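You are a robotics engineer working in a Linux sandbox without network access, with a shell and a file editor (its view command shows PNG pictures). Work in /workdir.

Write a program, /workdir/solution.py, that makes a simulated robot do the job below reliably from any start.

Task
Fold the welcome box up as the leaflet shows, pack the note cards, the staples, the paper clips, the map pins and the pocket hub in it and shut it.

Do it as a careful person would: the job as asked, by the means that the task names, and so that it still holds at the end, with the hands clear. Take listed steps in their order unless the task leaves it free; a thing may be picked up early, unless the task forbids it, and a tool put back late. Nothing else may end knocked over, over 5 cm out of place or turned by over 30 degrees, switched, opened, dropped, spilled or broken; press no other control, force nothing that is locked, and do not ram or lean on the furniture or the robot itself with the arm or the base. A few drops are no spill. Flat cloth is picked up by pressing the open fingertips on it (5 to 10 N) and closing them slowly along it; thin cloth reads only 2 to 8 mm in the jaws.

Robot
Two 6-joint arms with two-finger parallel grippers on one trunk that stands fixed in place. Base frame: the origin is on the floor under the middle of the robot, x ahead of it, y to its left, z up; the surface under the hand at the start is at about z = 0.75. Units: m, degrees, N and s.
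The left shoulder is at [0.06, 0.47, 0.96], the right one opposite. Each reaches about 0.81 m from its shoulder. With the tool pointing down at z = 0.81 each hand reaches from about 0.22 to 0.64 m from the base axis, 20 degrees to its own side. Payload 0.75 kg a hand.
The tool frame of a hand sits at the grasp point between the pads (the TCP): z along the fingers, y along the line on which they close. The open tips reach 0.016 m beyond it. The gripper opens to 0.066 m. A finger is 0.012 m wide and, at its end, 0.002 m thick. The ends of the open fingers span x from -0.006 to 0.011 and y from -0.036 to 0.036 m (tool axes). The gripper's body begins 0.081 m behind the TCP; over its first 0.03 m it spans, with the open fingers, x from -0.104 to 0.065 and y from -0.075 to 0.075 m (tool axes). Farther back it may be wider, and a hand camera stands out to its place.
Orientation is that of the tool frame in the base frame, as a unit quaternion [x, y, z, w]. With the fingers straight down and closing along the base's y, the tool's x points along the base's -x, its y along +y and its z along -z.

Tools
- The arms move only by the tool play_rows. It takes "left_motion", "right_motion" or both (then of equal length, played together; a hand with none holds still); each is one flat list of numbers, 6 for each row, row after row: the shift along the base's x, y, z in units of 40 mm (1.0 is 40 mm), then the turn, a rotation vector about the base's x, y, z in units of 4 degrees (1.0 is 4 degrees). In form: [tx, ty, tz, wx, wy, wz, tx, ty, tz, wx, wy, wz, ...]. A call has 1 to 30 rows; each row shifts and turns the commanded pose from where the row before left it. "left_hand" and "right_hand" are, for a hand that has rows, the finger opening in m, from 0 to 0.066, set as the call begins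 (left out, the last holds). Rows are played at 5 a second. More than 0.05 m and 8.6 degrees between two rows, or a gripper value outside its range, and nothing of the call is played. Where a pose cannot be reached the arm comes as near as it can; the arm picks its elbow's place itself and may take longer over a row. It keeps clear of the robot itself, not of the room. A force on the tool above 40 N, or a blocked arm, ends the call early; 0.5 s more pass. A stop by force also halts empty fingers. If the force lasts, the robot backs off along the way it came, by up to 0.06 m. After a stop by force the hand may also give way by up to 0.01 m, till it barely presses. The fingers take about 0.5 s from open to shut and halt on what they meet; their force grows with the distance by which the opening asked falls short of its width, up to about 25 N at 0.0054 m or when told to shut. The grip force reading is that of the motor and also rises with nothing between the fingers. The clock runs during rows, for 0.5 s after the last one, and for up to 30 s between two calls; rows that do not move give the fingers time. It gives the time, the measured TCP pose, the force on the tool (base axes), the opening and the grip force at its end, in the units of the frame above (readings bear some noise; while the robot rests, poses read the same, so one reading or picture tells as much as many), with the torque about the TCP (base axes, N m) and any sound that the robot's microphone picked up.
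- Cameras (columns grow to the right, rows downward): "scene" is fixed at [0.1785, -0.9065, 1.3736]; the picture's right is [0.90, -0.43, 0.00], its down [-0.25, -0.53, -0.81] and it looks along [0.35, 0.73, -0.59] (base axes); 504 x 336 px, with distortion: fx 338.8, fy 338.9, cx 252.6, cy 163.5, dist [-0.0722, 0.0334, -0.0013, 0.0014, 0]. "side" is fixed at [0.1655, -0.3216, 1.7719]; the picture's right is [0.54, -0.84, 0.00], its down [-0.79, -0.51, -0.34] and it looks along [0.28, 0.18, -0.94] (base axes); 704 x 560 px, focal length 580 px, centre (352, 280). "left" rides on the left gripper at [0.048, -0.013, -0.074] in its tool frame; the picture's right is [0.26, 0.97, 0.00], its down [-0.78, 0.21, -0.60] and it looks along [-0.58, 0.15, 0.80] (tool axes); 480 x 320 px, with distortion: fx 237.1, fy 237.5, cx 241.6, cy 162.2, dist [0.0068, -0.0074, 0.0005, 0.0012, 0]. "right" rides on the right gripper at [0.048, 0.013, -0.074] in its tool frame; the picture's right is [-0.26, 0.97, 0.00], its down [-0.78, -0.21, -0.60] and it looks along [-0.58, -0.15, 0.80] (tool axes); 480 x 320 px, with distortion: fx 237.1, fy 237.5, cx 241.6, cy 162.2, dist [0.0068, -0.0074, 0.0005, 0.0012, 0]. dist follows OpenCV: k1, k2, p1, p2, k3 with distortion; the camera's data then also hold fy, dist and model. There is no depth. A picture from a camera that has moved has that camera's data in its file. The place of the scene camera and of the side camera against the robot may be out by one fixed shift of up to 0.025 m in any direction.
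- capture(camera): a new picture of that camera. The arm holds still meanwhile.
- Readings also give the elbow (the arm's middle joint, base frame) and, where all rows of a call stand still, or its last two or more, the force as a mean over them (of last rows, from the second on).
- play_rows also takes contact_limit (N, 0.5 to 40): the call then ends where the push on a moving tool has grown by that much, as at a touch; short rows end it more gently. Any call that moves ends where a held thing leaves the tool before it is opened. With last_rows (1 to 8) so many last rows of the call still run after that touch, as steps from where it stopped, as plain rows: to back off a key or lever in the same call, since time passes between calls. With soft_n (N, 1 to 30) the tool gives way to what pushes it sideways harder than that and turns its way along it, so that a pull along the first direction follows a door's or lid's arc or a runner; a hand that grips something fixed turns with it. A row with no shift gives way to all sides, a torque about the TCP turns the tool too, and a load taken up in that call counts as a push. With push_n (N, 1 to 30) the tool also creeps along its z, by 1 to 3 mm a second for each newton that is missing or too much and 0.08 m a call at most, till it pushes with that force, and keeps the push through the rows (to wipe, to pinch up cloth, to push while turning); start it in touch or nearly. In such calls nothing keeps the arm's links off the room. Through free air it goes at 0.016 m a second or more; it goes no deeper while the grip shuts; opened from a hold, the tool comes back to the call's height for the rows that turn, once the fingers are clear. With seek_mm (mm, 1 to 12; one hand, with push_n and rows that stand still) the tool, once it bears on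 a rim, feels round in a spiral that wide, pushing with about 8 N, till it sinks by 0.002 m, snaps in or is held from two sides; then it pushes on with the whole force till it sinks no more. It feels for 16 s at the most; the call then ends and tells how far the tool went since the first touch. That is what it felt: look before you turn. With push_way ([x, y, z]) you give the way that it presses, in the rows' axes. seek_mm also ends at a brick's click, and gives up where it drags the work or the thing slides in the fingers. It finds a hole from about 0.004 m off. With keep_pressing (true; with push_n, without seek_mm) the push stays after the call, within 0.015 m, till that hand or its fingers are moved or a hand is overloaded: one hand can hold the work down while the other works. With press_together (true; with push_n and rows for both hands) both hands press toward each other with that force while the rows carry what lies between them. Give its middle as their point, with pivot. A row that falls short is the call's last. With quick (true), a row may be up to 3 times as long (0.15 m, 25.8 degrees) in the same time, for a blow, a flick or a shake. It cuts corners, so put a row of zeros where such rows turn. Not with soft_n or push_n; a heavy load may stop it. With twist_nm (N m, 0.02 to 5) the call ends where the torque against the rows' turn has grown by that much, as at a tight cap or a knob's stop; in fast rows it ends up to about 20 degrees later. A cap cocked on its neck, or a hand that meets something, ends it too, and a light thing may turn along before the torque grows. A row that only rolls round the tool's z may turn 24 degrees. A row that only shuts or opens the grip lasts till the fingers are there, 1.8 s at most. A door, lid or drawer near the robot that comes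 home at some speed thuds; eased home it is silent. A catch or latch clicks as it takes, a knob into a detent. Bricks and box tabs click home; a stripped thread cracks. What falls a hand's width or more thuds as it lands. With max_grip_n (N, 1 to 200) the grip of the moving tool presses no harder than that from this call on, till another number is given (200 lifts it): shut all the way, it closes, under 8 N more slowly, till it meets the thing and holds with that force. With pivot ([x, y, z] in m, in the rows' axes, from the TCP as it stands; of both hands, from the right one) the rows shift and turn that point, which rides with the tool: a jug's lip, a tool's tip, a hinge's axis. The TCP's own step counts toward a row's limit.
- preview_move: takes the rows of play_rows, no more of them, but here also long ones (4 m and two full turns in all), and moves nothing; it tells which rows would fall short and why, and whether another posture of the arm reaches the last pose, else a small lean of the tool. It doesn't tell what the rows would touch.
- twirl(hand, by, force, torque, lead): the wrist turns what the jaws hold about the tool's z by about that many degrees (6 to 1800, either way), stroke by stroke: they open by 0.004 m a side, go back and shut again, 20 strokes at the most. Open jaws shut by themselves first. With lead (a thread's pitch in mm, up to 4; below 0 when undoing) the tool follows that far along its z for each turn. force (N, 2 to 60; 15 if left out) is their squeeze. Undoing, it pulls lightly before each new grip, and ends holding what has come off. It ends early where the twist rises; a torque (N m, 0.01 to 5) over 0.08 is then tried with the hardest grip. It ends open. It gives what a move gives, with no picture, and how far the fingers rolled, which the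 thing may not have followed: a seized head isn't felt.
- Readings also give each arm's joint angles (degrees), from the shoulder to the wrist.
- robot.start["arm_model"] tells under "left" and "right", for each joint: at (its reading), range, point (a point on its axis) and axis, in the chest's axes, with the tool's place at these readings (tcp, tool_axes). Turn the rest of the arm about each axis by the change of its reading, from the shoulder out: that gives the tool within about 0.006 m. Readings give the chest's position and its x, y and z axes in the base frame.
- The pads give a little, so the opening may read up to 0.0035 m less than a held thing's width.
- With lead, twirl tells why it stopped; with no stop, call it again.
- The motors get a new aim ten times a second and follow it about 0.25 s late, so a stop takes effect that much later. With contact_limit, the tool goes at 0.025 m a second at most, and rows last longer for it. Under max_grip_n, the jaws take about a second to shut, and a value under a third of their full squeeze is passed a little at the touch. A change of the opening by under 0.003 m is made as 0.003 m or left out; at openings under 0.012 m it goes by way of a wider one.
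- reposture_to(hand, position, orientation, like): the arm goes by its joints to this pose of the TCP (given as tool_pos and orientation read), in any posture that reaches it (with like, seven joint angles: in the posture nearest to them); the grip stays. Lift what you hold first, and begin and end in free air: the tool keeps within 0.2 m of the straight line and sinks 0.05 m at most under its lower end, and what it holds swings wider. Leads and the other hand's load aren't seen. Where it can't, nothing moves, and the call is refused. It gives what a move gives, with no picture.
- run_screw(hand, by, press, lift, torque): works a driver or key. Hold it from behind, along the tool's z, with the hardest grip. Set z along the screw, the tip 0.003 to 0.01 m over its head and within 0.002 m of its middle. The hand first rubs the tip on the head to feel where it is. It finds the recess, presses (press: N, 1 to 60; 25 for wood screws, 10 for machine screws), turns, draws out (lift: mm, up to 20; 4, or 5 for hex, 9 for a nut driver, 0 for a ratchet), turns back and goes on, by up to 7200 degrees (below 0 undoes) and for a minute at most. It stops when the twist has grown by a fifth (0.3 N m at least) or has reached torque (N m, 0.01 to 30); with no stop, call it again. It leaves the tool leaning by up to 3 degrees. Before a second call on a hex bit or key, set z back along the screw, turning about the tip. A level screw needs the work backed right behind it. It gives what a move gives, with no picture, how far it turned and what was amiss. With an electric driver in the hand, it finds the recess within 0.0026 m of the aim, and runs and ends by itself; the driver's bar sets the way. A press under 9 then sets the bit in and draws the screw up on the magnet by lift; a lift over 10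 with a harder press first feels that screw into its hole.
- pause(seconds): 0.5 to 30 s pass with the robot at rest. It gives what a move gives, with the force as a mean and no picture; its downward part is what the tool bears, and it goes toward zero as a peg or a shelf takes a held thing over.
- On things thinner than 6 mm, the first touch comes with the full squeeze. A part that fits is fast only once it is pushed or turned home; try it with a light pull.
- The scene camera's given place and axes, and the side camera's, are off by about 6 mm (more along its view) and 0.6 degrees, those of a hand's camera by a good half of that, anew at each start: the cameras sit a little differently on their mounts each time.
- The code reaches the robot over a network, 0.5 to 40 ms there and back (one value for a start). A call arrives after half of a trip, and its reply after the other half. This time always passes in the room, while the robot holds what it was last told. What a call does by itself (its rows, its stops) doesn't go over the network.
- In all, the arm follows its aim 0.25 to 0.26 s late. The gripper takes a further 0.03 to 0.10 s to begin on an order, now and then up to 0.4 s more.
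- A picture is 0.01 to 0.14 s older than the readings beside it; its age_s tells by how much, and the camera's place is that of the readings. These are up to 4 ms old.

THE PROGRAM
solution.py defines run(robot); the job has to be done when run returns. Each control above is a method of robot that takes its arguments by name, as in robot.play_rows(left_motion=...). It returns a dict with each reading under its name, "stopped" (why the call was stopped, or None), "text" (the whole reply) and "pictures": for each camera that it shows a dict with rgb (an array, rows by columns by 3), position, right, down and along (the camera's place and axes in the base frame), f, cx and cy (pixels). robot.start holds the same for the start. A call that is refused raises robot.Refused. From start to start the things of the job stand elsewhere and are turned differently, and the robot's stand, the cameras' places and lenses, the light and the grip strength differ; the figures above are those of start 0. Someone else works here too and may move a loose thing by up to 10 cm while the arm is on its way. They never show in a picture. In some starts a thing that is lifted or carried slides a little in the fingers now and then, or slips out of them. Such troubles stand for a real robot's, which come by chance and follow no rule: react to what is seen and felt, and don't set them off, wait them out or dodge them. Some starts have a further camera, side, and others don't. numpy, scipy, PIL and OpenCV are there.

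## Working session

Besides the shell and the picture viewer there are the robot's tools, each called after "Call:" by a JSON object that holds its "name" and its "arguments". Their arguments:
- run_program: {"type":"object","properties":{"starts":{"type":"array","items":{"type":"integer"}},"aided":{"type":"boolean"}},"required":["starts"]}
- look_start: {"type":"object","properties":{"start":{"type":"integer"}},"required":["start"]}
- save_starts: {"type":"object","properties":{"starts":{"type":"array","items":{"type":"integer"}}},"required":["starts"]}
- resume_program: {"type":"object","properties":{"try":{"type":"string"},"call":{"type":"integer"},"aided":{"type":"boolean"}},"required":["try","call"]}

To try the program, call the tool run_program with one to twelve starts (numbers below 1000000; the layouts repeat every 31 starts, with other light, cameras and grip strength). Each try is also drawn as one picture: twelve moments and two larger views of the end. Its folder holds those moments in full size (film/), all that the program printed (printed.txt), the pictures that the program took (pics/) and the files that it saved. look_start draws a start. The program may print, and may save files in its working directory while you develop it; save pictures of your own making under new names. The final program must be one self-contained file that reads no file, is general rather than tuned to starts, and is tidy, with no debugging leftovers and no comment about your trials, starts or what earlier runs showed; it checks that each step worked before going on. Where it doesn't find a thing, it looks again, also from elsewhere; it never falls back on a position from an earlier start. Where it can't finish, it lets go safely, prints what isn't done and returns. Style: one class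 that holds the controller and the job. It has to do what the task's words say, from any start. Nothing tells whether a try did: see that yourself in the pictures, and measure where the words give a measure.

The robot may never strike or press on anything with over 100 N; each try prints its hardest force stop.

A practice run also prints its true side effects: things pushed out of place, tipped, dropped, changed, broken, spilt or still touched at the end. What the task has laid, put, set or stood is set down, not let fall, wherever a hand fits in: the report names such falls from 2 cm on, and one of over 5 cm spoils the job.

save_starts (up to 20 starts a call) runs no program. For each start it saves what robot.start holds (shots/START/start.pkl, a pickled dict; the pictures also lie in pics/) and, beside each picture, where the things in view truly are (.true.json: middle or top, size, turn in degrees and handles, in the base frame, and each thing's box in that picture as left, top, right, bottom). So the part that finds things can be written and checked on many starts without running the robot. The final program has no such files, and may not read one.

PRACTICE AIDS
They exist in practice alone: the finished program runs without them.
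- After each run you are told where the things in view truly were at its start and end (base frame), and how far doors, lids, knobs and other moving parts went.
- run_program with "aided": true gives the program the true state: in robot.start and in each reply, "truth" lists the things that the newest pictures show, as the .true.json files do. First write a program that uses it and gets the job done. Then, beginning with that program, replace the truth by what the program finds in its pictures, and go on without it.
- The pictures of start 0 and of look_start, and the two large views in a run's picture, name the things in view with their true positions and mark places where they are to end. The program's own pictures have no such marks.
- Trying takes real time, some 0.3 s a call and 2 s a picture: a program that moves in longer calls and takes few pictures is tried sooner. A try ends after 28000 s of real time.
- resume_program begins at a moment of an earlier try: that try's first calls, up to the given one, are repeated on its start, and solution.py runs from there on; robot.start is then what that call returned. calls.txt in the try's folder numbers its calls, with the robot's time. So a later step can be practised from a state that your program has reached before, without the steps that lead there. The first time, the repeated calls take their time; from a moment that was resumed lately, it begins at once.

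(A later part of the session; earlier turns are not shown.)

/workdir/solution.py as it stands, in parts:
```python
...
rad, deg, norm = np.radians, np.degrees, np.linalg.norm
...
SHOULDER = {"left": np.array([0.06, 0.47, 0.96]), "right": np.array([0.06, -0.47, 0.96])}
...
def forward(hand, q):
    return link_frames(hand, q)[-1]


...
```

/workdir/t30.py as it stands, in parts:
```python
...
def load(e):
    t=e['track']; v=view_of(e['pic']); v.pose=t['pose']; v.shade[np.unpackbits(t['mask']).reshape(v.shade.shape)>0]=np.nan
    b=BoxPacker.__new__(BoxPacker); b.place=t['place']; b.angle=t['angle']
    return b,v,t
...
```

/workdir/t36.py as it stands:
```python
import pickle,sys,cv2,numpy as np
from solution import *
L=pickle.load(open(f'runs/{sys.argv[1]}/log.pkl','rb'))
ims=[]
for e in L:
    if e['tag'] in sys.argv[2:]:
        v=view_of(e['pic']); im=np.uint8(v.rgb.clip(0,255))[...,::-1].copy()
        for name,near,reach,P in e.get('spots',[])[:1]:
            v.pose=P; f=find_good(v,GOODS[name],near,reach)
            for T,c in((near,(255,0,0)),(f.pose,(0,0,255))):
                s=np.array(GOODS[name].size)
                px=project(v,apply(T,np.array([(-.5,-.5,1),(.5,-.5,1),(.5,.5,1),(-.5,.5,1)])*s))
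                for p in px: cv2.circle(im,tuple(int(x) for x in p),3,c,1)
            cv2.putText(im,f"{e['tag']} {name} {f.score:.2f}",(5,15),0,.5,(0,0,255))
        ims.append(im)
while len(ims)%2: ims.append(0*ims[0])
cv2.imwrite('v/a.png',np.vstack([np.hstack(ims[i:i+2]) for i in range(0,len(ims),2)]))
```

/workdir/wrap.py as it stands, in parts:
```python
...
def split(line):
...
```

```bash
cd /workdir && cat p/2arm.py
```

```text
class BoxPacker:
    """Drives both arms, keeps a model of the box and the goods up to date, and does the job."""

    def __init__(self, robot):
        self.robot = robot
        self.reading = robot.start
        self.arm = {hand: Rec(mount=np.eye(4), offset=np.zeros(6), eye=np.eye(4), slack=np.zeros(6), lag=np.zeros(6),
                              force=np.zeros(3), opening=WIDE, busy=False, command=None, q=self.read_joints(hand))
                    for hand in SHOULDER}
        self.place = None  # the pose of the box's floor
        self.angle = {name: 0.0 for name in PANELS}  # of each panel against its parent, in degrees
        self.bar = POOR  # the score that a way has to beat
        self.clicks = 0
        self.tray = None
        self.goods = {}
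        self.set_down = set()
        self.near_limit = ([0], [0.2])  # the free part of the table: values of y, and x at each
        self.far_limit = ([0], [0.55])

    # ------------------------------------------------------------------ the arms

    def call(self, control, **arguments):
        """Uses one of the robot's controls; keeps the readings and counts the clicks heard."""
        try:
            reply = getattr(self.robot, control)(**arguments)
        except self.robot.Refused as refusal:
            raise Trouble(f"{control} was refused: {refusal}") from refusal
        if "left_tool_pos" in reply:
            self.reading = reply
        self.clicks += str(reply.get("heard")).count("click")
        return reply

    def read_pose(self, hand):
        return pose(self.reading[hand + "_tool_pos"],
                    Rotation.from_quat(self.reading[hand + "_orientation"]).as_matrix())

    def read_joints(self, hand):
        return rad(np.array(self.reading[hand + "_joint angles"])[[0, 1, 3, 4, 5, 6]]) * JOINT_SIGN[hand]

    def joints(self, hand):
        """The joint angles at which a faultless arm would have its tool where this one's is."""
        arm, read = self.arm[hand], self.read_joints(hand)
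        q = joints_for(hand, arm.mount @ self.read_pose(hand), read)
        return (read if q is None else q) + arm.offset

    def command_for(self, hand, q):
        return inverse(self.arm[hand].mount) @ forward(hand, q - self.arm[hand].offset)

    def tool(self, hand):
        return forward(hand, self.joints(hand))

    def aim(self, hand):
        return forward(hand, self.arm[hand].q)

    def opening(self, hand):
        return self.reading[hand + "_opening"]

    def reposture(self, hand, q):
        """Goes by the joints; this also makes the commanded pose known, from which rows count."""
        arm = self.arm[hand]
        T = self.command_for(hand, q)
        reply = self.call("reposture_to", hand=hand, position=T[:3, 3].tolist(),
                          orientation=Rotation.from_matrix(T[:3, :3]).as_quat().tolist(),
                          like=np.insert(deg((q - arm.offset) * JOINT_SIGN[hand]), 2, 0).tolist())
        if reply["stopped"]:
            self.settle()
            raise Trouble(f"the {hand} arm stopped: {reply['stopped']}")
        arm.command, arm.q, arm.force = T, q, np.zeros(3)

    def settle(self):
        """After a stop the commands are where the arms have got to."""
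        for hand, arm in self.arm.items():
            arm.command, arm.q, arm.force = self.holding(hand), self.joints(hand), np.zeros(3)

    def holding(self, hand):
        """The command that keeps an arm where it is against its own weight."""
        q = self.read_joints(hand)
        sag = rad(SAG * weight_torques(link_frames(hand, q)))
        return forward(hand, q - sag) @ inverse(forward(hand, q)) @ self.read_pose(hand)

    def true_up(self, hand):
        """In free air, what the tool is off its aim tells how far the command is from what it was taken to be."""
        arm, tool, aim = self.arm[hand], self.tool(hand), self.aim(hand)
        if norm(self.reading[hand + "_ft_force"]) < 15:
            arm.command = pose(arm.command[:3, 3] + tool[:3, 3] - aim[:3, 3], tool[:3, :3] @ aim[:3, :3].T @ arm.command[:3, :3])

    def sync(self, hand):
        self.reposture(hand, self.joints(hand) - rad([0, 1.5, 0, 0, 0, 0]))

    def play(self, hand, path, opening=None, force=None, **options):
        """Plays joint angles as rows, allowing for sag and friction; force is what the fingertips are to exert."""
        arm = self.arm[hand]
        before = arm.force
        if force is not None:
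            arm.force = np.array(force, float)
        if not before.any():
            arm.lag = np.zeros(6)
        if opening is not None:
            options[hand + "_hand"] = arm.opening = float(np.clip(opening, 0, WIDE))
        commands = [arm.command]
        for i, q in enumerate(path):
            frames = link_frames(hand, q)
            weight = weight_torques(frames)
            force = before + (arm.force - before) * min(1, (i + 1) / min(3, len(path)))
            push = joint_torques(frames, 5, apply(frames[5], (0, 0, TIP)), force)
            step = (q - arm.q) / rad(0.15)
            arm.slack = np.clip(step, -0.5, 0.5) if arm.force[2] < -4 else np.clip(arm.slack + step, -1, 1)
            lead = (STICK + STICK_LOAD * abs(weight - 1.4 * push)) * arm.slack + GIVE * push - SAG * weight
            for goal in in_rows(arm.command, [self.command_for(hand, q + arm.lag + rad(lead))], 0.24, 42):
                commands.append(goal)
                arm.q, arm.command = q, goal
        while len(commands) > 1:
            reply = self.call("play_rows", **{hand + "_motion": as_rows(commands[:31])}, **options)
            options.pop(hand + "_hand", None)
            done = int(re.search(r"row (\d+)", reply["stopped"])[1]) if "left the tool" in str(reply["stopped"]) else 30
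            for _ in range(4):
                if "left the tool" in str(reply["stopped"]):  # a panel gave way: both arms take up their loads again
                    back = {hand: commands[done], OTHER[hand]: self.arm[OTHER[hand]].command}
                    reply = self.call("play_rows", **{h + "_motion": as_rows([blend(self.holding(h), T, s / 3) for s in range(4)])
                                                      for h, T in back.items()})
            if reply["stopped"] or any("out of reach" in key for key in reply):
                self.settle()
                raise Trouble(f"the {hand} arm stopped: {reply['stopped'] or 'a row fell short'}")
            commands = commands[done:]
        if norm((self.tool(hand) - self.aim(hand))[:3, 3]) > 0.03 and norm(self.reading[hand + "_ft_force"]) > 15:
            self.settle()
            raise Trouble(f"something is in the {hand} hand's way")

    def move(self, hand, *poses, speed=0.1, spin=30, **options):
        """Goes straight through the poses."""
        path = joint_path(hand, in_rows(self.aim(hand), poses, speed, spin), self.arm[hand].q)
        if path is None:
            raise Trouble(f"the {hand} arm can't follow its path")
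        self.play(hand, path, **options)

    def stay(self, hand, rows=1, **options):
        self.play(hand, [self.arm[hand].q] * rows, **options)

    def await_jaws(self, hand):
        for _ in range(8):
            before = self.opening(hand)
            self.stay(hand)
            if abs(self.opening(hand) - before) < 0.0008:
                break

    def wait(self, seconds):
        self.call("pause", seconds=seconds)

    def room(self, hand, path, opening, touch=0, angles=()):
        """The least clearance along a path; below the height of touch the fingers may meet the box and the table."""
        parts = [arm_points(hand, q, opening) for q in path[::max(1, len(path) // 10)] + path[-1:]]
        fingers, body = (np.vstack(part) for part in zip(*parts))
        whole = np.vstack([fingers, body])
        loose = np.vstack([fingers[fingers[:, 2] > touch], body])
        gaps = [self.furniture_room(whole), loose[:, 2].min() - TABLE - 0.002,
                np.maximum(self.table_room(fingers) - 0.005, 3 * (fingers[:, 2] - TABLE - 0.006)).min()]
        if self.place is not None:
            for name, frame in panel_frames(self.place, self.angle | dict(angles)).items():
                gaps.append(outside(apply(inverse(frame), loose), *PANELS[name].extent).min() - 0.005)
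        return np.nanmin(gaps)

    def apart(self, hand, path, opening):
        """How near a path comes to the other arm."""
        other = self.arm[OTHER[hand]]
        return cKDTree(self.cloud(OTHER[hand], [other.q], other.opening)).query(self.cloud(hand, path, opening))[0].min()

    @staticmethod
    def cloud(hand, path, opening):
        return np.vstack([np.vstack(arm_points(hand, q, opening)) for q in path[::max(1, len(path) // 6)] + path[-1:]])

    def furniture_room(self, points, under=0):
        """How far points stay from the stand (low ones pass under it), the shoulders, the tray and the table's back."""
        x, y, z = points.T
        gaps = [np.maximum(x - np.where(z < under, 0.08, 0.193), z - 0.86),
                np.maximum(np.hypot(x - 0.06, abs(y) - 0.47) - 0.11, abs(z - 0.97) - 0.12),
                np.minimum(np.interp(y, *self.far_limit) - x, y + 0.7) + 0.7 * (z - TABLE)]
        if self.tray is not None:
            gaps += [outside(apply(inverse(self.tray), points), -size - (0, 0, 1), size) for size in (TRAY + (0.004, 0.004, 0), TRAY + (-0.015, -0.015, 0.017))]
        return np.min(gaps)

    def table_room(self, points):
        """How far points lie behind the table's near edge."""
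        return points[:, 0] - np.interp(points[:, 1], *self.near_limit)

    def route(self, hand, goal, height, opening):
        """Joint angles up to a height, over, and down to the goal; None where something is in the way."""
        def raised(T):
            return pose((0, 0, max(0, height - T[2, 3]))) @ T

        start = self.aim(hand)
        up = joint_path(hand, in_rows(start, [raised(start)], 0.15, 30), self.arm[hand].q) or [self.arm[hand].q]
        approaches = (joint_path(hand, in_rows(goal, [goal, T], 0.12, 30)) for T in (raised(goal), goal @ pose((0, 0, -0.06)), goal))
        down = next(filter(None, approaches), None)
        if down is None:
            return None
        change = down[-1] - up[-1]
        n = 1 + int(max(deg(np.abs(change[[0, 3, 4, 5]]).sum() + abs(change[1] + change[2])) / 7.5,
                        deg(np.abs(change[:3]).max()) / 3.5))
        over = [up[-1] + change * i / n for i in range(n + 1)]
        lifted = [joints_for(hand, raised(forward(hand, q)), q) for q in over]
        if all(joint_room(q) > 2 and q[4] > rad(7) for q in lifted):
            over = lifted
        least = min(0, self.room(hand, up[-1:], opening), self.room(hand, down[-1:], opening))
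        near = min(0.04, self.apart(hand, [up[0], down[0]], opening)) - 0.012
        if self.room(hand, over, opening) >= least - 1e-4 and all(self.apart(hand, part, opening) > near for part in (up, over, over[1:], down)):
            return up, over, down[::-1]

    def travel(self, hand, goal, height=0.84, detour=True, **options):
        """Goes over everything to a pose; if need be, the other arm and then this one are parked first."""
        opening, q = options.get("opening", self.arm[hand].opening), joints_for(hand, goal)
        if q is None:
            raise Trouble(f"the {hand} arm doesn't reach that far")
        for gap in (0.05, 0.2):
            self.make_room(hand, np.linspace(self.arm[hand].q, q, 6).tolist(), gap)
            if route := next(filter(None, (self.route(hand, goal, height + more, opening) for more in (0, 0.04, 0.08, 0.14, 0.2))), None):
                break
        else:
            if not detour:
                raise Trouble(f"the {hand} arm finds no way")
            self.park(hand)
            return self.travel(hand, goal, height, False, **options)
        up, over, down = route
        self.play(hand, up + over[1:-1] + down[:1], **options)
        self.true_up(hand)
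        if np.abs(down[-1] - down[0]).max() > 1e-3:
            self.play(hand, down)
            self.true_up(hand)

    def park(self, hand):
        goal = leaning(hand, SHOULDER[hand] * (1, 0.9, 1) + (0.27, 0, 0), 10)
        if norm(goal - self.aim(hand)) > 0.02:
            self.travel(hand, goal, 0.9, False)

    def make_room(self, hand, path, gap=0.05):
        """Parks the other arm if it is idle and near this path."""
        other = self.arm[OTHER[hand]]
        if self.apart(hand, path[1:], WIDE) < gap and not other.force.any() and not other.busy:
            self.arm[hand].busy = True
            try:
                self.park(OTHER[hand])
            finally:
                self.arm[hand].busy = False

    def rated(self, ways, pose_of, steps, opening, touch, angles, spread):
        """The ways that their arms follow with ease and room, best first, down to a spread of scores."""
        for way in ways:
            way.score = -way.cost
            for step in (steps[-1], steps[0], steps[len(steps) // 2]):
                if way.score > self.bar:
                    way.score = min(way.score, ease(joints_for(way.hand, pose_of(way, *step))) - way.cost)
        found, bar = [], self.bar
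        for way in sorted(ways, key=lambda way: -way.score):
            if way.score <= bar:
                break
            way.poses = [pose_of(way, *step) for step in steps]
            way.path = joint_path(way.hand, in_rows(way.poses[0], way.poses, 0.2, 40))
            if way.path:
                way.score = min(map(ease, way.path)) - way.cost - 0.5 * np.abs(np.diff(way.path, axis=0)).sum()
                way.score += tightness(self.room(way.hand, way.path, opening, touch, angles)) if way.score > bar else 0
                if way.score > bar:
                    way.cloud, bar = self.cloud(way.hand, way.path, opening), max(bar, way.score - spread)
                    found.append(way)
        return sorted(found, key=lambda way: -way.score)

    def best(self, ways, pose_of, steps, opening, holds=(), moves=(), touch=np.inf):
        """The best way or None; with holds, also the one for the other hand while panels move to these angles."""
        ways = self.rated(ways, pose_of, steps, opening, touch, dict.fromkeys(moves, np.nan), 8 if holds else 0)
        if not ways or not holds:
            return ways[0] if ways else None
        holds = self.rated([hold for hold in holds if any(way.hand != hold.hand for way in ways)], self.over,
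                           [[0.006], [0]], 0.02, holds[0].down[2, 3] + 0.002, moves, 12)
        found, bar = None, self.bar
        for way, hold in product(ways, holds):
            score = min(way.score, hold.score)
            if hold.hand != way.hand and score > bar:
                score += tightness(cKDTree(hold.cloud).query(way.cloud, distance_upper_bound=0.05)[0].min() - 0.04)
                if score > bar:
                    found, bar = Rec(**vars(way) | dict(hold=hold, score=score)), score
        return found

    def press(self, hand, newtons):
        """Bears down with the fingertips, which are in touch; the aim counts from where they really rest."""
        arm = self.arm[hand]
        self.stay(hand, 2, force=(0, 0, -0.5 * newtons))
        arm.lag = self.joints(hand) - arm.q
        self.stay(hand, 2, force=(0, 0, -newtons))

    def catch_up(self, hand):
        """Makes up for most of what a loaded arm trails its aim, unless it pushes hard already."""
        arm = self.arm[hand]
        if norm(self.reading[hand + "_ft_force"]) < 20:
            arm.lag = arm.lag + 0.6 * np.clip(arm.q - self.joints(hand), -rad(2), rad(2))
```

```bash
cd /workdir && python3 - <<'E'
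import pickle
L=pickle.load(open('runs/122_start174/log.pkl','rb'))
print([e['tag'] for e in L][-16:])
print(L[-1].keys())
E
sed -n 1,75p p/1geom.py; cat p/dev.py
```

```text
['993', '995', '997', '999', '1001', '1004', '1013', '1015', '1018', '1025', '1027', '1031', '1038', '1040', '1043', '1054']
dict_keys(['cam', 'tag', 'pic', 'r', 'truth', 'fresh'])
"""Folds a roll-end mailer box, packs five goods into it and shuts it.

The hands' cameras first measure the flat blank, which also calibrates the arms. A model of the box's panels is then
fitted to a new picture after each step. Each step is planned for both hands; where neither has a good way, the box is
slid to a better place. Card springs back, so each panel is bent past its place and held there.
"""
import re
from contextlib import suppress
from functools import lru_cache, partial
from itertools import product
from types import SimpleNamespace as Rec

import cv2
import numpy as np
from scipy.ndimage import gaussian_filter1d
from scipy.optimize import least_squares
from scipy.spatial import cKDTree
from scipy.spatial.transform import Rotation

rad, deg, norm = np.radians, np.degrees, np.linalg.norm
TABLE = 0.75
TRAY = np.array([0.085, 0.15, 0.008])  # half width, half length, height
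OTHER = {"left": "right", "right": "left"}

# The arms: shoulders, joint signs, limits and axes, link masses (link, kg, centre).
SHOULDER = {"left": np.array([0.06, 0.47, 0.96]), "right": np.array([0.06, -0.47, 0.96])}
JOINT_SIGN = {"left": np.array([-1.0, 1, 1, -1, 1, -1]), "right": np.ones(6)}
JOINT_LOW = rad([-175, -104, 2, -175, -105, -175])
JOINT_HIGH = rad([175, 70, 178, 175, 126, 175])
JOINT_AXIS = (2, 1, 1, 2, 1, 2)
MASSES = ((1, 0.79, (0.02, 0, 0.22)), (2, 0.32, (0, 0, 0.105)), (3, 0.41, (0, 0, 0.05)),
          (4, 0.12, (0, 0, 0.047)), (5, 0.6, (-0.012, 0, -0.11)))
GIVE = np.array([1.0, 0.27, 0.27, 2.0, 1.1, 5])  # degrees per N m of a push
SAG = np.array([0, 0.17, 0.22, 1.0, 0.6, 5])  # degrees per N m of these masses
STICK = np.array([0.25, 0.1, 0.22, 0.1, 0.13, 0.25])  # degrees lost to friction
STICK_LOAD = np.array([0, 0.095, 0.07, 0, 0, 0])  # more of them per N m
TIP, WIDE = 0.016, 0.066  # fingertip beyond the TCP; full opening
GOOD, POOR = -6, -45  # scores of a way that needs no bettering, and of a useless one
SHIFT_COST = (40, 40, 6)  # off the score for sliding the box, per m and per radian

# The blank, lying flat: origin under the middle of its floor, y toward the lid.
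BOARD = 0.0028
KEEP = 0.59  # the share of a bend that a crease keeps
FRONT = ("front wall", "wall top", "inner wall")
RAISED, SPRUNG, LOCKED, SEATED = (dict(zip(FRONT, angles)) for angles in ((45, 30, 3), (52, 47, 60), (90, 78, 101), (90, 90, 90)))
MIDDLE_HOLDS = [(0, 0.015, BOARD), (0.035, 0.012, BOARD), (-0.035, 0.012, BOARD), (0, 0, BOARD)]
FLOOR_HOLDS = [(0, 0.02, BOARD), (0, 0.05, BOARD), *MIDDLE_HOLDS[1:], (0, 0.072, BOARD)]

# The goods: length, width and height, hue (the longer the vector, the more hues pass) and the place in the box.
GOODS = {"map pins": Rec(size=(0.048, 0.036, 0.02), colour=(0.42, 0.32, -0.85), berth=(0.054, 0.0405)),
         "staples": Rec(size=(0.064, 0.036, 0.017), colour=(-0.71, 0, 0.71), berth=(0.054, -0.0265)),
         "paper clips": Rec(size=(0.054, 0.038, 0.02), colour=(0.82, -0.41, -0.41), berth=(-0.055, -0.028)),
         "note cards": Rec(size=(0.088, 0.054, 0.018), colour=(-0.82, 0.82, 0), berth=(0, 0.008)),
         "pocket hub": Rec(size=(0.056, 0.034, 0.017), colour=None, berth=(-0.054, 0.035))}

# Rolling the front wall shut: the outer fingertip out from and above its crease, tilt, opening, push inward and down.
LOCKING = [(0.1, 0.025, 50, 0.042, 0, 0), (0.066, 0.025, 50, 0.042, 1, 0), (0.047, 0.029, 50, 0.05, 2, 0),
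           (0.02, 0.029, 50, 0.05, 5, 2), (0.01, 0.027, 50, 0.046, 6, 6), (0.004, 0.023, 50, 0.042, 4, 8),
           (0.003, 0.019, 45, 0.042, 3, 9), (0.003, 0.021, 32, 0.046, 7, 9), (0.003, 0.024, 17, 0.046, 6, 9),
           (0.003, 0.021, 10, 0.042, 2, 8), (0.003, 0.016, 3, 0.035, 2, 7), (0.002, 0.009, -4, 0.029, 2, 10),
           (0.002, 0.006, -7, 0.029, 1, 15), (0.002, 0.006, -7, 0.029, 1, 1), (0.002, 0.006, -7, 0.009, 0, 0)]
RELOCKING = [(0.01, 0.07, -7, 0.029, 0, 0), (0.007, 0.008, -7, 0.029, 0, 0), *LOCKING[-2:]]
# Bringing the lid over: the angles of the back wall and the lid, the fingertips' way along the lid, the tool's tilt.
SWEEP = [(60, 4, 0.095, 65), (80, 6, 0.06, 60), (90, 10, 0.045, 55), (90, 25, 0.042, 54), (90, 40, 0.042, 53),
         (90, 50, 0.046, 52), (90, 58, 0.05, 52)]


# ---------------------------------------------------------------------- poses

def rot_x(a):
    c, s = np.cos(a), np.sin(a)
    return np.array([[1, 0, 0], [0, c, -s], [0, s, c]])


def rot_y(a):


import sys, pickle, copy, time, traceback
np.set_printoptions(precision=4,suppress=True,linewidth=200)
KNOWN=('taken','stopped','text','t','truth','pictures','chest position','chest axes','arm_model')
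def short(k): return ''.join(w[0] for w in k.split())
class Dev(BoxPacker):
    def __init__(s,robot,state=None):
        super().__init__(robot); s.log=[]; s.calls=[]; s.truth={}; s.n=0; s.out=[]; s.states={}; s.last={}; s.gauge=np.eye(4)
        if state:
            s.__dict__.update(pickle.load(open(f'/workdir/runs/{state[0]}/states.pkl','rb'))[state[1]])
            if state[0]<'076': s.fresh=set(s.truth); s.gauge=s.place@inverse(s.truebox())
        s.verbose=False; s.rescue=False; s.take(robot.start)
    def p(s,*a):
        if a[0] in('TROUBLE','NOT DONE'): a=(s.n,a[0],str(a[1]).split(':')[0],'/'.join(f.name for f in traceback.extract_tb(a[1].__traceback__)[1:] if f.name[0]!='<'))
        s.out.append(' '.join(str(x) for x in a)); open('live.txt','a').write(s.out[-1]+'\n')
    def mark(s,name=None):
        s.states[s.n]=copy.deepcopy({k:v for k,v in s.__dict__.items() if k not in('robot','reading','log','out','states','light','calls') and not callable(v)})
        if name: s.p('MARK',name,s.n,'t',s.reading['t'])
    def call(s,control,**a):
        s.n+=1; r=s.take(super().call(control,**a))
        st=[f for f in traceback.extract_stack() if f.name not in('<module>','call','play','move','stay','wait','persist','<lambda>','work','job','run')]
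        s.calls.append(dict(n=s.n,control=control,where=[(f.name,f.lineno) for f in st[-3:]],stop=r.get('stopped'),t=s.reading['t'],**{h:dict(F=s.reading[h+'_ft_force'],M=s.reading[h+'_moment'],op=s.opening(h),g=s.reading[h+'_grasp_force'],q=s.joints(h),aim=A.q,ff=A.force,lag=A.lag,cmd=A.command,read=s.read_joints(h)) for h,A in s.arm.items()}))
        if control=='capture':
            c=a['camera']; s.log.append(dict(cam=c,tag=str(s.n),pic=r['pictures'][c],r={k:v for k,v in s.reading.items() if k not in('pictures','truth','text')},truth=dict(s.truth),fresh=s.fresh))
        return r
    def take(s,r):
        s.fresh=set()
        for t in r.get('truth') or []:
            k=t['name'].replace('welcome box ',''); s.truth[k]=t; s.fresh.add(k)
        if r.get('stopped'): s.p(s.n,'gave' if 'left the tool' in r['stopped'] else 'STOP '+r['stopped'][11:].split('(the read')[0].replace('the force on the tool passed its limit at',''))
        for k in r:
            if k not in KNOWN and not k.startswith(('left_','right_','stopped in')) and 'allow a turn' not in k and k!='stops so far': s.p(s.n,'NOTE',k[:60],':',str(r[k])[:90])
        return r
    def cap(s,c): s.call('capture',camera=c)
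    def truebox(s):
        tr=s.truth; a=[(0,0)];b=[tr['welcome box']['centre'][:2]]
        for k,p in PANELS.items():
            if p.parent=='floor' and k in s.fresh: a.append(p.crease[:2,3]);b.append(tr[k]['pivot'][:2])
        a=np.array(a)@[1,1j];b=np.array(b)@[1,1j]
        yaw=np.angle(((b-b.mean())*np.conj(a-a.mean())).sum()+0.01*np.exp(1j*rad(tr['welcome box']['yaw']))); c=b.mean()-a.mean()*np.exp(1j*yaw)
        return s.gauge@pose([c.real,c.imag,0.75],rot_z(yaw))
    def perr(s,A,B=None):
        B=s.truebox() if B is None else B
        return ' '.join(f'{v:.1f}' for v in (*(A[:2,3]-B[:2,3])*1000,deg(wrap(2*(heading(A)-heading(B))))/2))
    def shown(s,k,t):
        new=abs(s.last.get(k,0)-t['now'])>1.2
        if new: s.last[k]=t['now']
        return new
    def tr(s):
        if 'welcome box' not in s.fresh: return ''
        b=s.truth['welcome box']
        return ' '.join(map(str,['@',*b['centre'][:2],round(b['yaw'])%360,f"tilt{b['tilt']}" if b['tilt'] else '',*[short(k)+'='+str(round(t['now'])) for k,t in s.truth.items() if 'now' in t and k in s.fresh and s.shown(k,t)]]))
    def note(s,h,tag=''):
        if not s.verbose: return
        if isinstance(s.verbose,str): s.cap(OTHER[h] if s.verbose=='other' else s.verbose)
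        B=s.place[:3,:3]; s.mark()
        s.p(f'{s.n:3d}',tag,'e',*(B.T@(s.tool(h)[:3,3]-s.aim(h)[:3,3])*1000).round().astype(int),'F',*(B.T@s.reading[h+'_ft_force']).round().astype(int),'op',round(s.opening(h)*1000,1),round(s.reading[h+'_grasp_force']),s.tr())
    def track(s,view,expected,names,reach,earlier=None):
        s.log[-1]['track']=dict(pose=view.pose,mask=np.packbits(np.isnan(view.shade)),names=names,reach=reach,place=s.place,angle=dict(expected),second=bool(earlier))
        f=super().track(view,expected,names,reach,earlier)
        if "welcome box" in s.fresh and expected!=s.angle and abs(expected["front wall"]-s.truth["front wall"]["now"])>20: s.p(s.n,"alt",round(f.hits),round(f.share,2)); return f
        if 'welcome box' in s.fresh:
            bad={k:round(f.angles[k]-s.truth[k]['now']) for k in PANELS if k in s.fresh and abs(f.angles[k]-s.truth[k]['now'])>2.5 and ('ear' not in k or k in names or s.angle[k])}
            s.p(s.n,'look' if earlier or not names or not face_on(view,f.angles,names[0]) else 'face',view.hand[0],'' if f.sure else 'UNSURE',f'{f.hits:.0f} {f.share:.2f} err',s.perr(f.place),*[f'{short(k)}{v:+d}' for k,v in bad.items()],s.tr())
            if s.rescue and f.sure and (any(abs(v)>8 for v in bad.values()) or norm(f.place[:2,3]-s.truebox()[:2,3])>0.008):
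                s.p('RESCUE'); f.place=s.truebox(); f.angles.update({k:s.truth[k]['now'] for k in bad}); s.angle.update({k:s.truth[k]['now'] for k in bad})
        else: s.p(s.n,'look',view.hand[0],f.sure,f'{f.hits:.0f} {f.share:.2f}',*[f'{short(k)}={f.angles[k]:.0f}' for k in names])
        return f
    def spot(s,view,name,near,reach):
        f=super().spot(view,name,near,reach); s.log[-1].setdefault('spots',[]).append((name,near,reach,view.pose))
        if name==s.now: s.p(s.n,'spot',short(name),f'{s.score:.2f}',name in s.fresh and f is not None and s.perr(f,s.item(name)),s.inbox(name))
        return f
    def item(s,k): return s.gauge@pose(s.truth[k]['centre'],rot_z(rad(s.truth[k]['yaw'])))
    def inbox(s,k):
        T=inverse(s.truebox())@s.item(k)
        return f"in {(T[:3,3]*1000).round()} {deg(heading(T))%180:.0f} t{s.truth[k]['tilt']}" if k in s.fresh and norm(T[:2,3])<.13 else ''
    def pack(s,name):
        s.now=name; s.mark(); super().pack(name)
    def look(s,*a,**k):
        v=super().look(*a,**k); s.mark(); return v
    def shift_box(s,goal):
        s.p('shift to',goal[:2,3].round(3),round(deg(heading(goal)))%360); super().shift_box(goal)
    def survey(s):
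        super().survey(); cv2.imwrite('light.png',np.uint8(np.clip(np.nan_to_num(s.light[2]),0,1.2)*200)[::-1,::-1])
        for h,a in s.arm.items(): s.p(h,deg(a.offset).round(1),(a.eye[:3,3]*1000).round(1))
        if s.truth:
            s.fresh=set(s.truth); t=s.truth.get('goods tray')
            s.p('box err',s.perr(s.place),s.tr(),'tray err',t and s.perr(s.tray,pose(t['centre'],rot_z(rad(t['yaw'])))),'edge',s.near_limit[1][[0,-1]].round(3))
            s.gauge=s.place@inverse(s.truebox())
        s.mark('surveyed')
def run(robot):
    t0=time.time(); d=Dev(robot,STATE)
    try: job(d)
    except Exception: d.p('EXC',repr(sys.exc_info()[1]),*[f'{f.name}:{f.lineno}' for f in traceback.extract_tb(sys.exc_info()[2])[1:]])
    d.p('real',round(time.time()-t0),'cpu',round(time.process_time()),'sim',d.reading['t'],'calls',d.n)
    pickle.dump(d.log,open('log.pkl','wb')); pickle.dump(d.calls,open('calls.pkl','wb')); pickle.dump(d.states,open('states.pkl','wb')); open('out.txt','w').write('\n'.join(d.out)+'\n')
```

```bash
cd /workdir && python3 t36.py 122_start174 1001 1004 1018 1031; ls runs/122_start174 runs/122_start174/film
```

```text
runs/122_start174:
calls.pkl
calls.txt
film
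film.png
light.png
live.txt
log.pkl
out.txt
pics
printed.txt
solution.py
states.pkl

runs/122_start174/film:
00_0s.png
01_57s.png
02_111s.png
03_214s.png
04_331s.png
05_509s.png
06_834s.png
07_1036s.png
08_1278s.png
09_1580s.png
10_1954s.png
11_2218s.png
```

View /workdir/v/a.png

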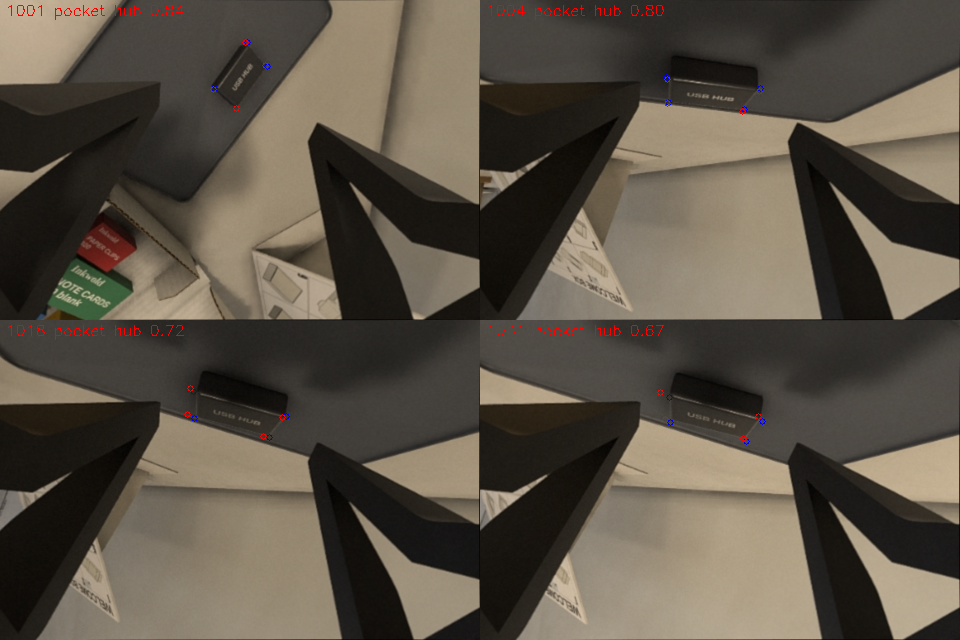

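```bash
cd /workdir && cat > t48.py <<'E'
import pickle,sys,glob,re
from solution import *
for r in sorted(glob.glob('runs/1[12]*_start*')):
    try: C=pickle.load(open(r+'/calls.pkl','rb'))
    except Exception: continue
    n=[c for c in C if any(w[0]=='bring_nearer' for w in c['where'])]
    st=int(r.split('start')[1])
    if n or st%31==19:
        ops=sorted({round(min(c['left']['op'] if c['left']['g']>3 else 1,c['right']['op'] if c['right']['g']>3 else 1),3) for c in n})
        print(r,st%31,len(n),ops,[l.strip() for l in open(r+'/out.txt') if 'bring_nearer' in l][:2], len(C))
E
python3 t48.py; python3 - <<'E'
import json,glob,numpy as np
for s in range(31):
    th={}
    for f in glob.glob(f'/workdir/shots/{s}/**/*.true.json',recursive=True):
        d=json.load(open(f))
        for t in (d if isinstance(d,list) else d.get('things',[])): th[t['name']]=t
    out=[]
    for k in ('map pins','staples','paper clips','note cards','pocket hub'):
        t=[v for n,v in th.items() if k in n]
        if not t: continue
        t=t[0]; c=np.array(t['centre'][:2]); sh=np.array([.06,.47*np.sign(c[1])]); d=c-sh
        a=abs((t['yaw']-np.degrees(np.arctan2(d[1],d[0]))+90)%180-90)
        if np.linalg.norm(d)>.54: out.append(f"{k} r={np.linalg.norm(d):.2f} a={a:.0f} {c}")
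    print(s,out)
E
```

```text
runs/112_start81 19 35 [0.035, 0.055, 0.056, 1] [] 1120
runs/114_start81 19 24 [0.056, 1] [] 1032
runs/118_start101 8 11 [0.054, 1] [] 986
runs/118_start112 19 12 [0.056, 1] [] 974
runs/119_start132 8 11 [0.053, 1] [] 1216
runs/121_start163 8 11 [0.054, 1] [] 904
runs/122_start174 19 35 [0.046, 0.055, 1] ['1008 TROUBLE the pocket hub slipped pack/pack/bring_nearer/carry', '1020 TROUBLE a finger came down on the pocket hub pack/pack/bring_nearer/carry'] 1054
runs/122_start194 8 11 [0.053, 1] [] 1052
0 ['map pins r=0.61 a=32 [0.544 0.094]', 'pocket hub r=0.57 a=32 [0.544 0.162]']
1 ['map pins r=0.65 a=56 [0.618 0.136]', 'staples r=0.60 a=66 [0.532 0.092]', 'paper clips r=0.54 a=68 [0.498 0.148]', 'note cards r=0.55 a=12 [0.443 0.074]', 'pocket hub r=0.59 a=59 [0.583 0.194]']
2 ['map pins r=0.63 a=55 [0.591 0.129]', 'staples r=0.58 a=65 [0.502 0.091]', 'pocket hub r=0.57 a=57 [0.56 0.19]']
3 ['map pins r=0.68 a=2 [0.613 0.067]', 'staples r=0.59 a=0 [0.534 0.124]', 'paper clips r=0.59 a=1 [0.57 0.18]', 'pocket hub r=0.68 a=2 [0.649 0.125]']
4 ['map pins r=0.63 a=14 [0.632 0.206]', 'paper clips r=0.55 a=16 [0.59 0.32]', 'pocket hub r=0.64 a=14 [0.669 0.263]']
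5 ['note cards r=0.61 a=83 [0.52  0.068]']
6 []
7 ['paper clips r=0.56 a=84 [0.539 0.173]', 'pocket hub r=0.57 a=75 [0.49  0.089]']
8 ['pocket hub r=0.58 a=41 [0.402 0.004]']
9 ['map pins r=0.66 a=74 [ 0.532 -0.004]', 'staples r=0.58 a=16 [0.483 0.079]', 'paper clips r=0.59 a=17 [0.537 0.117]', 'pocket hub r=0.68 a=16 [0.588 0.035]']
10 ['map pins r=0.55 a=83 [0.57  0.277]', 'staples r=0.57 a=72 [0.55  0.182]', 'note cards r=0.58 a=32 [0.508 0.101]']
11 ['map pins r=0.70 a=14 [0.648 0.084]', 'staples r=0.61 a=19 [0.556 0.113]', 'paper clips r=0.59 a=18 [0.571 0.178]', 'pocket hub r=0.68 a=15 [0.664 0.15 ]']
12 ['map pins r=0.60 a=55 [0.57  0.154]', 'staples r=0.55 a=61 [0.563 0.251]', 'paper clips r=0.61 a=60 [0.628 0.26 ]', 'pocket hub r=0.65 a=53 [0.637 0.164]']
13 ['staples r=0.58 a=24 [0.5   0.088]', 'paper clips r=0.61 a=25 [0.558 0.12 ]', 'pocket hub r=0.70 a=22 [0.6   0.032]']
14 ['map pins r=0.62 a=45 [0.583 0.139]', 'staples r=0.55 a=50 [0.558 0.233]', 'paper clips r=0.60 a=49 [0.621 0.254]', 'pocket hub r=0.66 a=43 [0.647 0.16 ]']
15 []
16 ['staples r=0.58 a=49 [0.579 0.202]', 'note cards r=0.63 a=54 [0.575 0.111]']
17 ['note cards r=0.60 a=68 [0.579 0.179]']
18 ['note cards r=0.59 a=88 [0.526 0.102]']
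19 ['map pins r=0.58 a=63 [0.537 0.138]', 'staples r=0.63 a=57 [0.622 0.185]', 'paper clips r=0.69 a=65 [0.658 0.13 ]', 'note cards r=0.70 a=33 [0.71  0.206]', 'pocket hub r=0.64 a=71 [0.574 0.081]']
20 ['map pins r=0.67 a=12 [0.577 0.051]', 'staples r=0.57 a=16 [0.489 0.092]', 'paper clips r=0.55 a=15 [0.512 0.153]', 'pocket hub r=0.65 a=12 [0.601 0.114]']
21 ['map pins r=0.61 a=33 [0.57  0.128]', 'pocket hub r=0.57 a=34 [0.564 0.195]']
22 ['paper clips r=0.60 a=71 [0.562 0.15 ]', 'note cards r=0.60 a=28 [0.609 0.23 ]', 'pocket hub r=0.56 a=79 [0.482 0.096]']
23 ['staples r=0.58 a=34 [0.572 0.192]', 'paper clips r=0.63 a=43 [0.582 0.126]', 'note cards r=0.67 a=54 [0.661 0.174]', 'pocket hub r=0.55 a=49 [0.485 0.117]']
24 []
25 ['staples r=0.57 a=14 [0.487 0.091]', 'paper clips r=0.59 a=25 [0.459 0.031]', 'note cards r=0.66 a=71 [0.551 0.028]']
26 []
27 ['note cards r=0.54 a=56 [0.43  0.074]']
28 ['map pins r=0.60 a=26 [0.514 0.08 ]', 'pocket hub r=0.56 a=26 [0.524 0.148]']
29 ['map pins r=0.57 a=54 [0.545 0.169]']
30 []
```

```bash
cd /workdir && cat > t49.py <<'E'
import pickle,sys,glob,re
from solution import *
Z=[]
for r in sorted(glob.glob('runs/11[89]*_start*')+glob.glob('runs/12*_start*')):
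    try: C=pickle.load(open(r+'/calls.pkl','rb'))
    except Exception: continue
    for i,c in enumerate(C):
        if c['control']=='capture' and c['where'][-2][0]=='carry' and C[i+2]['where'][-1][0]=='carry':
            d=C[i+2]
            h=max(SHOULDER,key=lambda h:norm(d[h]['q']-c[h]['q']))
            a=d[h]; A=forward(h,a['aim']); e=(forward(h,a['q'])-A)[:3,3]*1000
            Z.append((e[2],e@A[:3,1],r[5:],d['n'],round(deg(np.arccos(-A[2,2]))),C[i+4][h]['op'],C[i+3]['where'][-1][0],C[i+6]['where'][-1][0]))
z=np.array([x[:2] for x in Z]); print(len(z),np.percentile(z[:,0],[1,10,50,90,97]).round(1),np.percentile(abs(z[:,1]),[50,90,97,100]).round(1))
for x in sorted(Z)[-16:]: print(np.round(x[:2],1),*x[2:])
E
python3 t49.py
```

```text
/workdir/t49.py:12: RuntimeWarning: invalid value encountered in arccos
  Z.append((e[2],e@A[:3,1],r[5:],d['n'],round(deg(np.arccos(-A[2,2]))),C[i+4][h]['op'],C[i+3]['where'][-1][0],C[i+6]['where'][-1][0]))
Traceback (most recent call last):
  File "/workdir/t49.py", line 12, in <module>
    Z.append((e[2],e@A[:3,1],r[5:],d['n'],round(deg(np.arccos(-A[2,2]))),C[i+4][h]['op'],C[i+3]['where'][-1][0],C[i+6]['where'][-1][0]))
                                          ~~~~~^^^^^^^^^^^^^^^^^^^^^^^^^
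ValueError: cannot convert float NaN to integer
```

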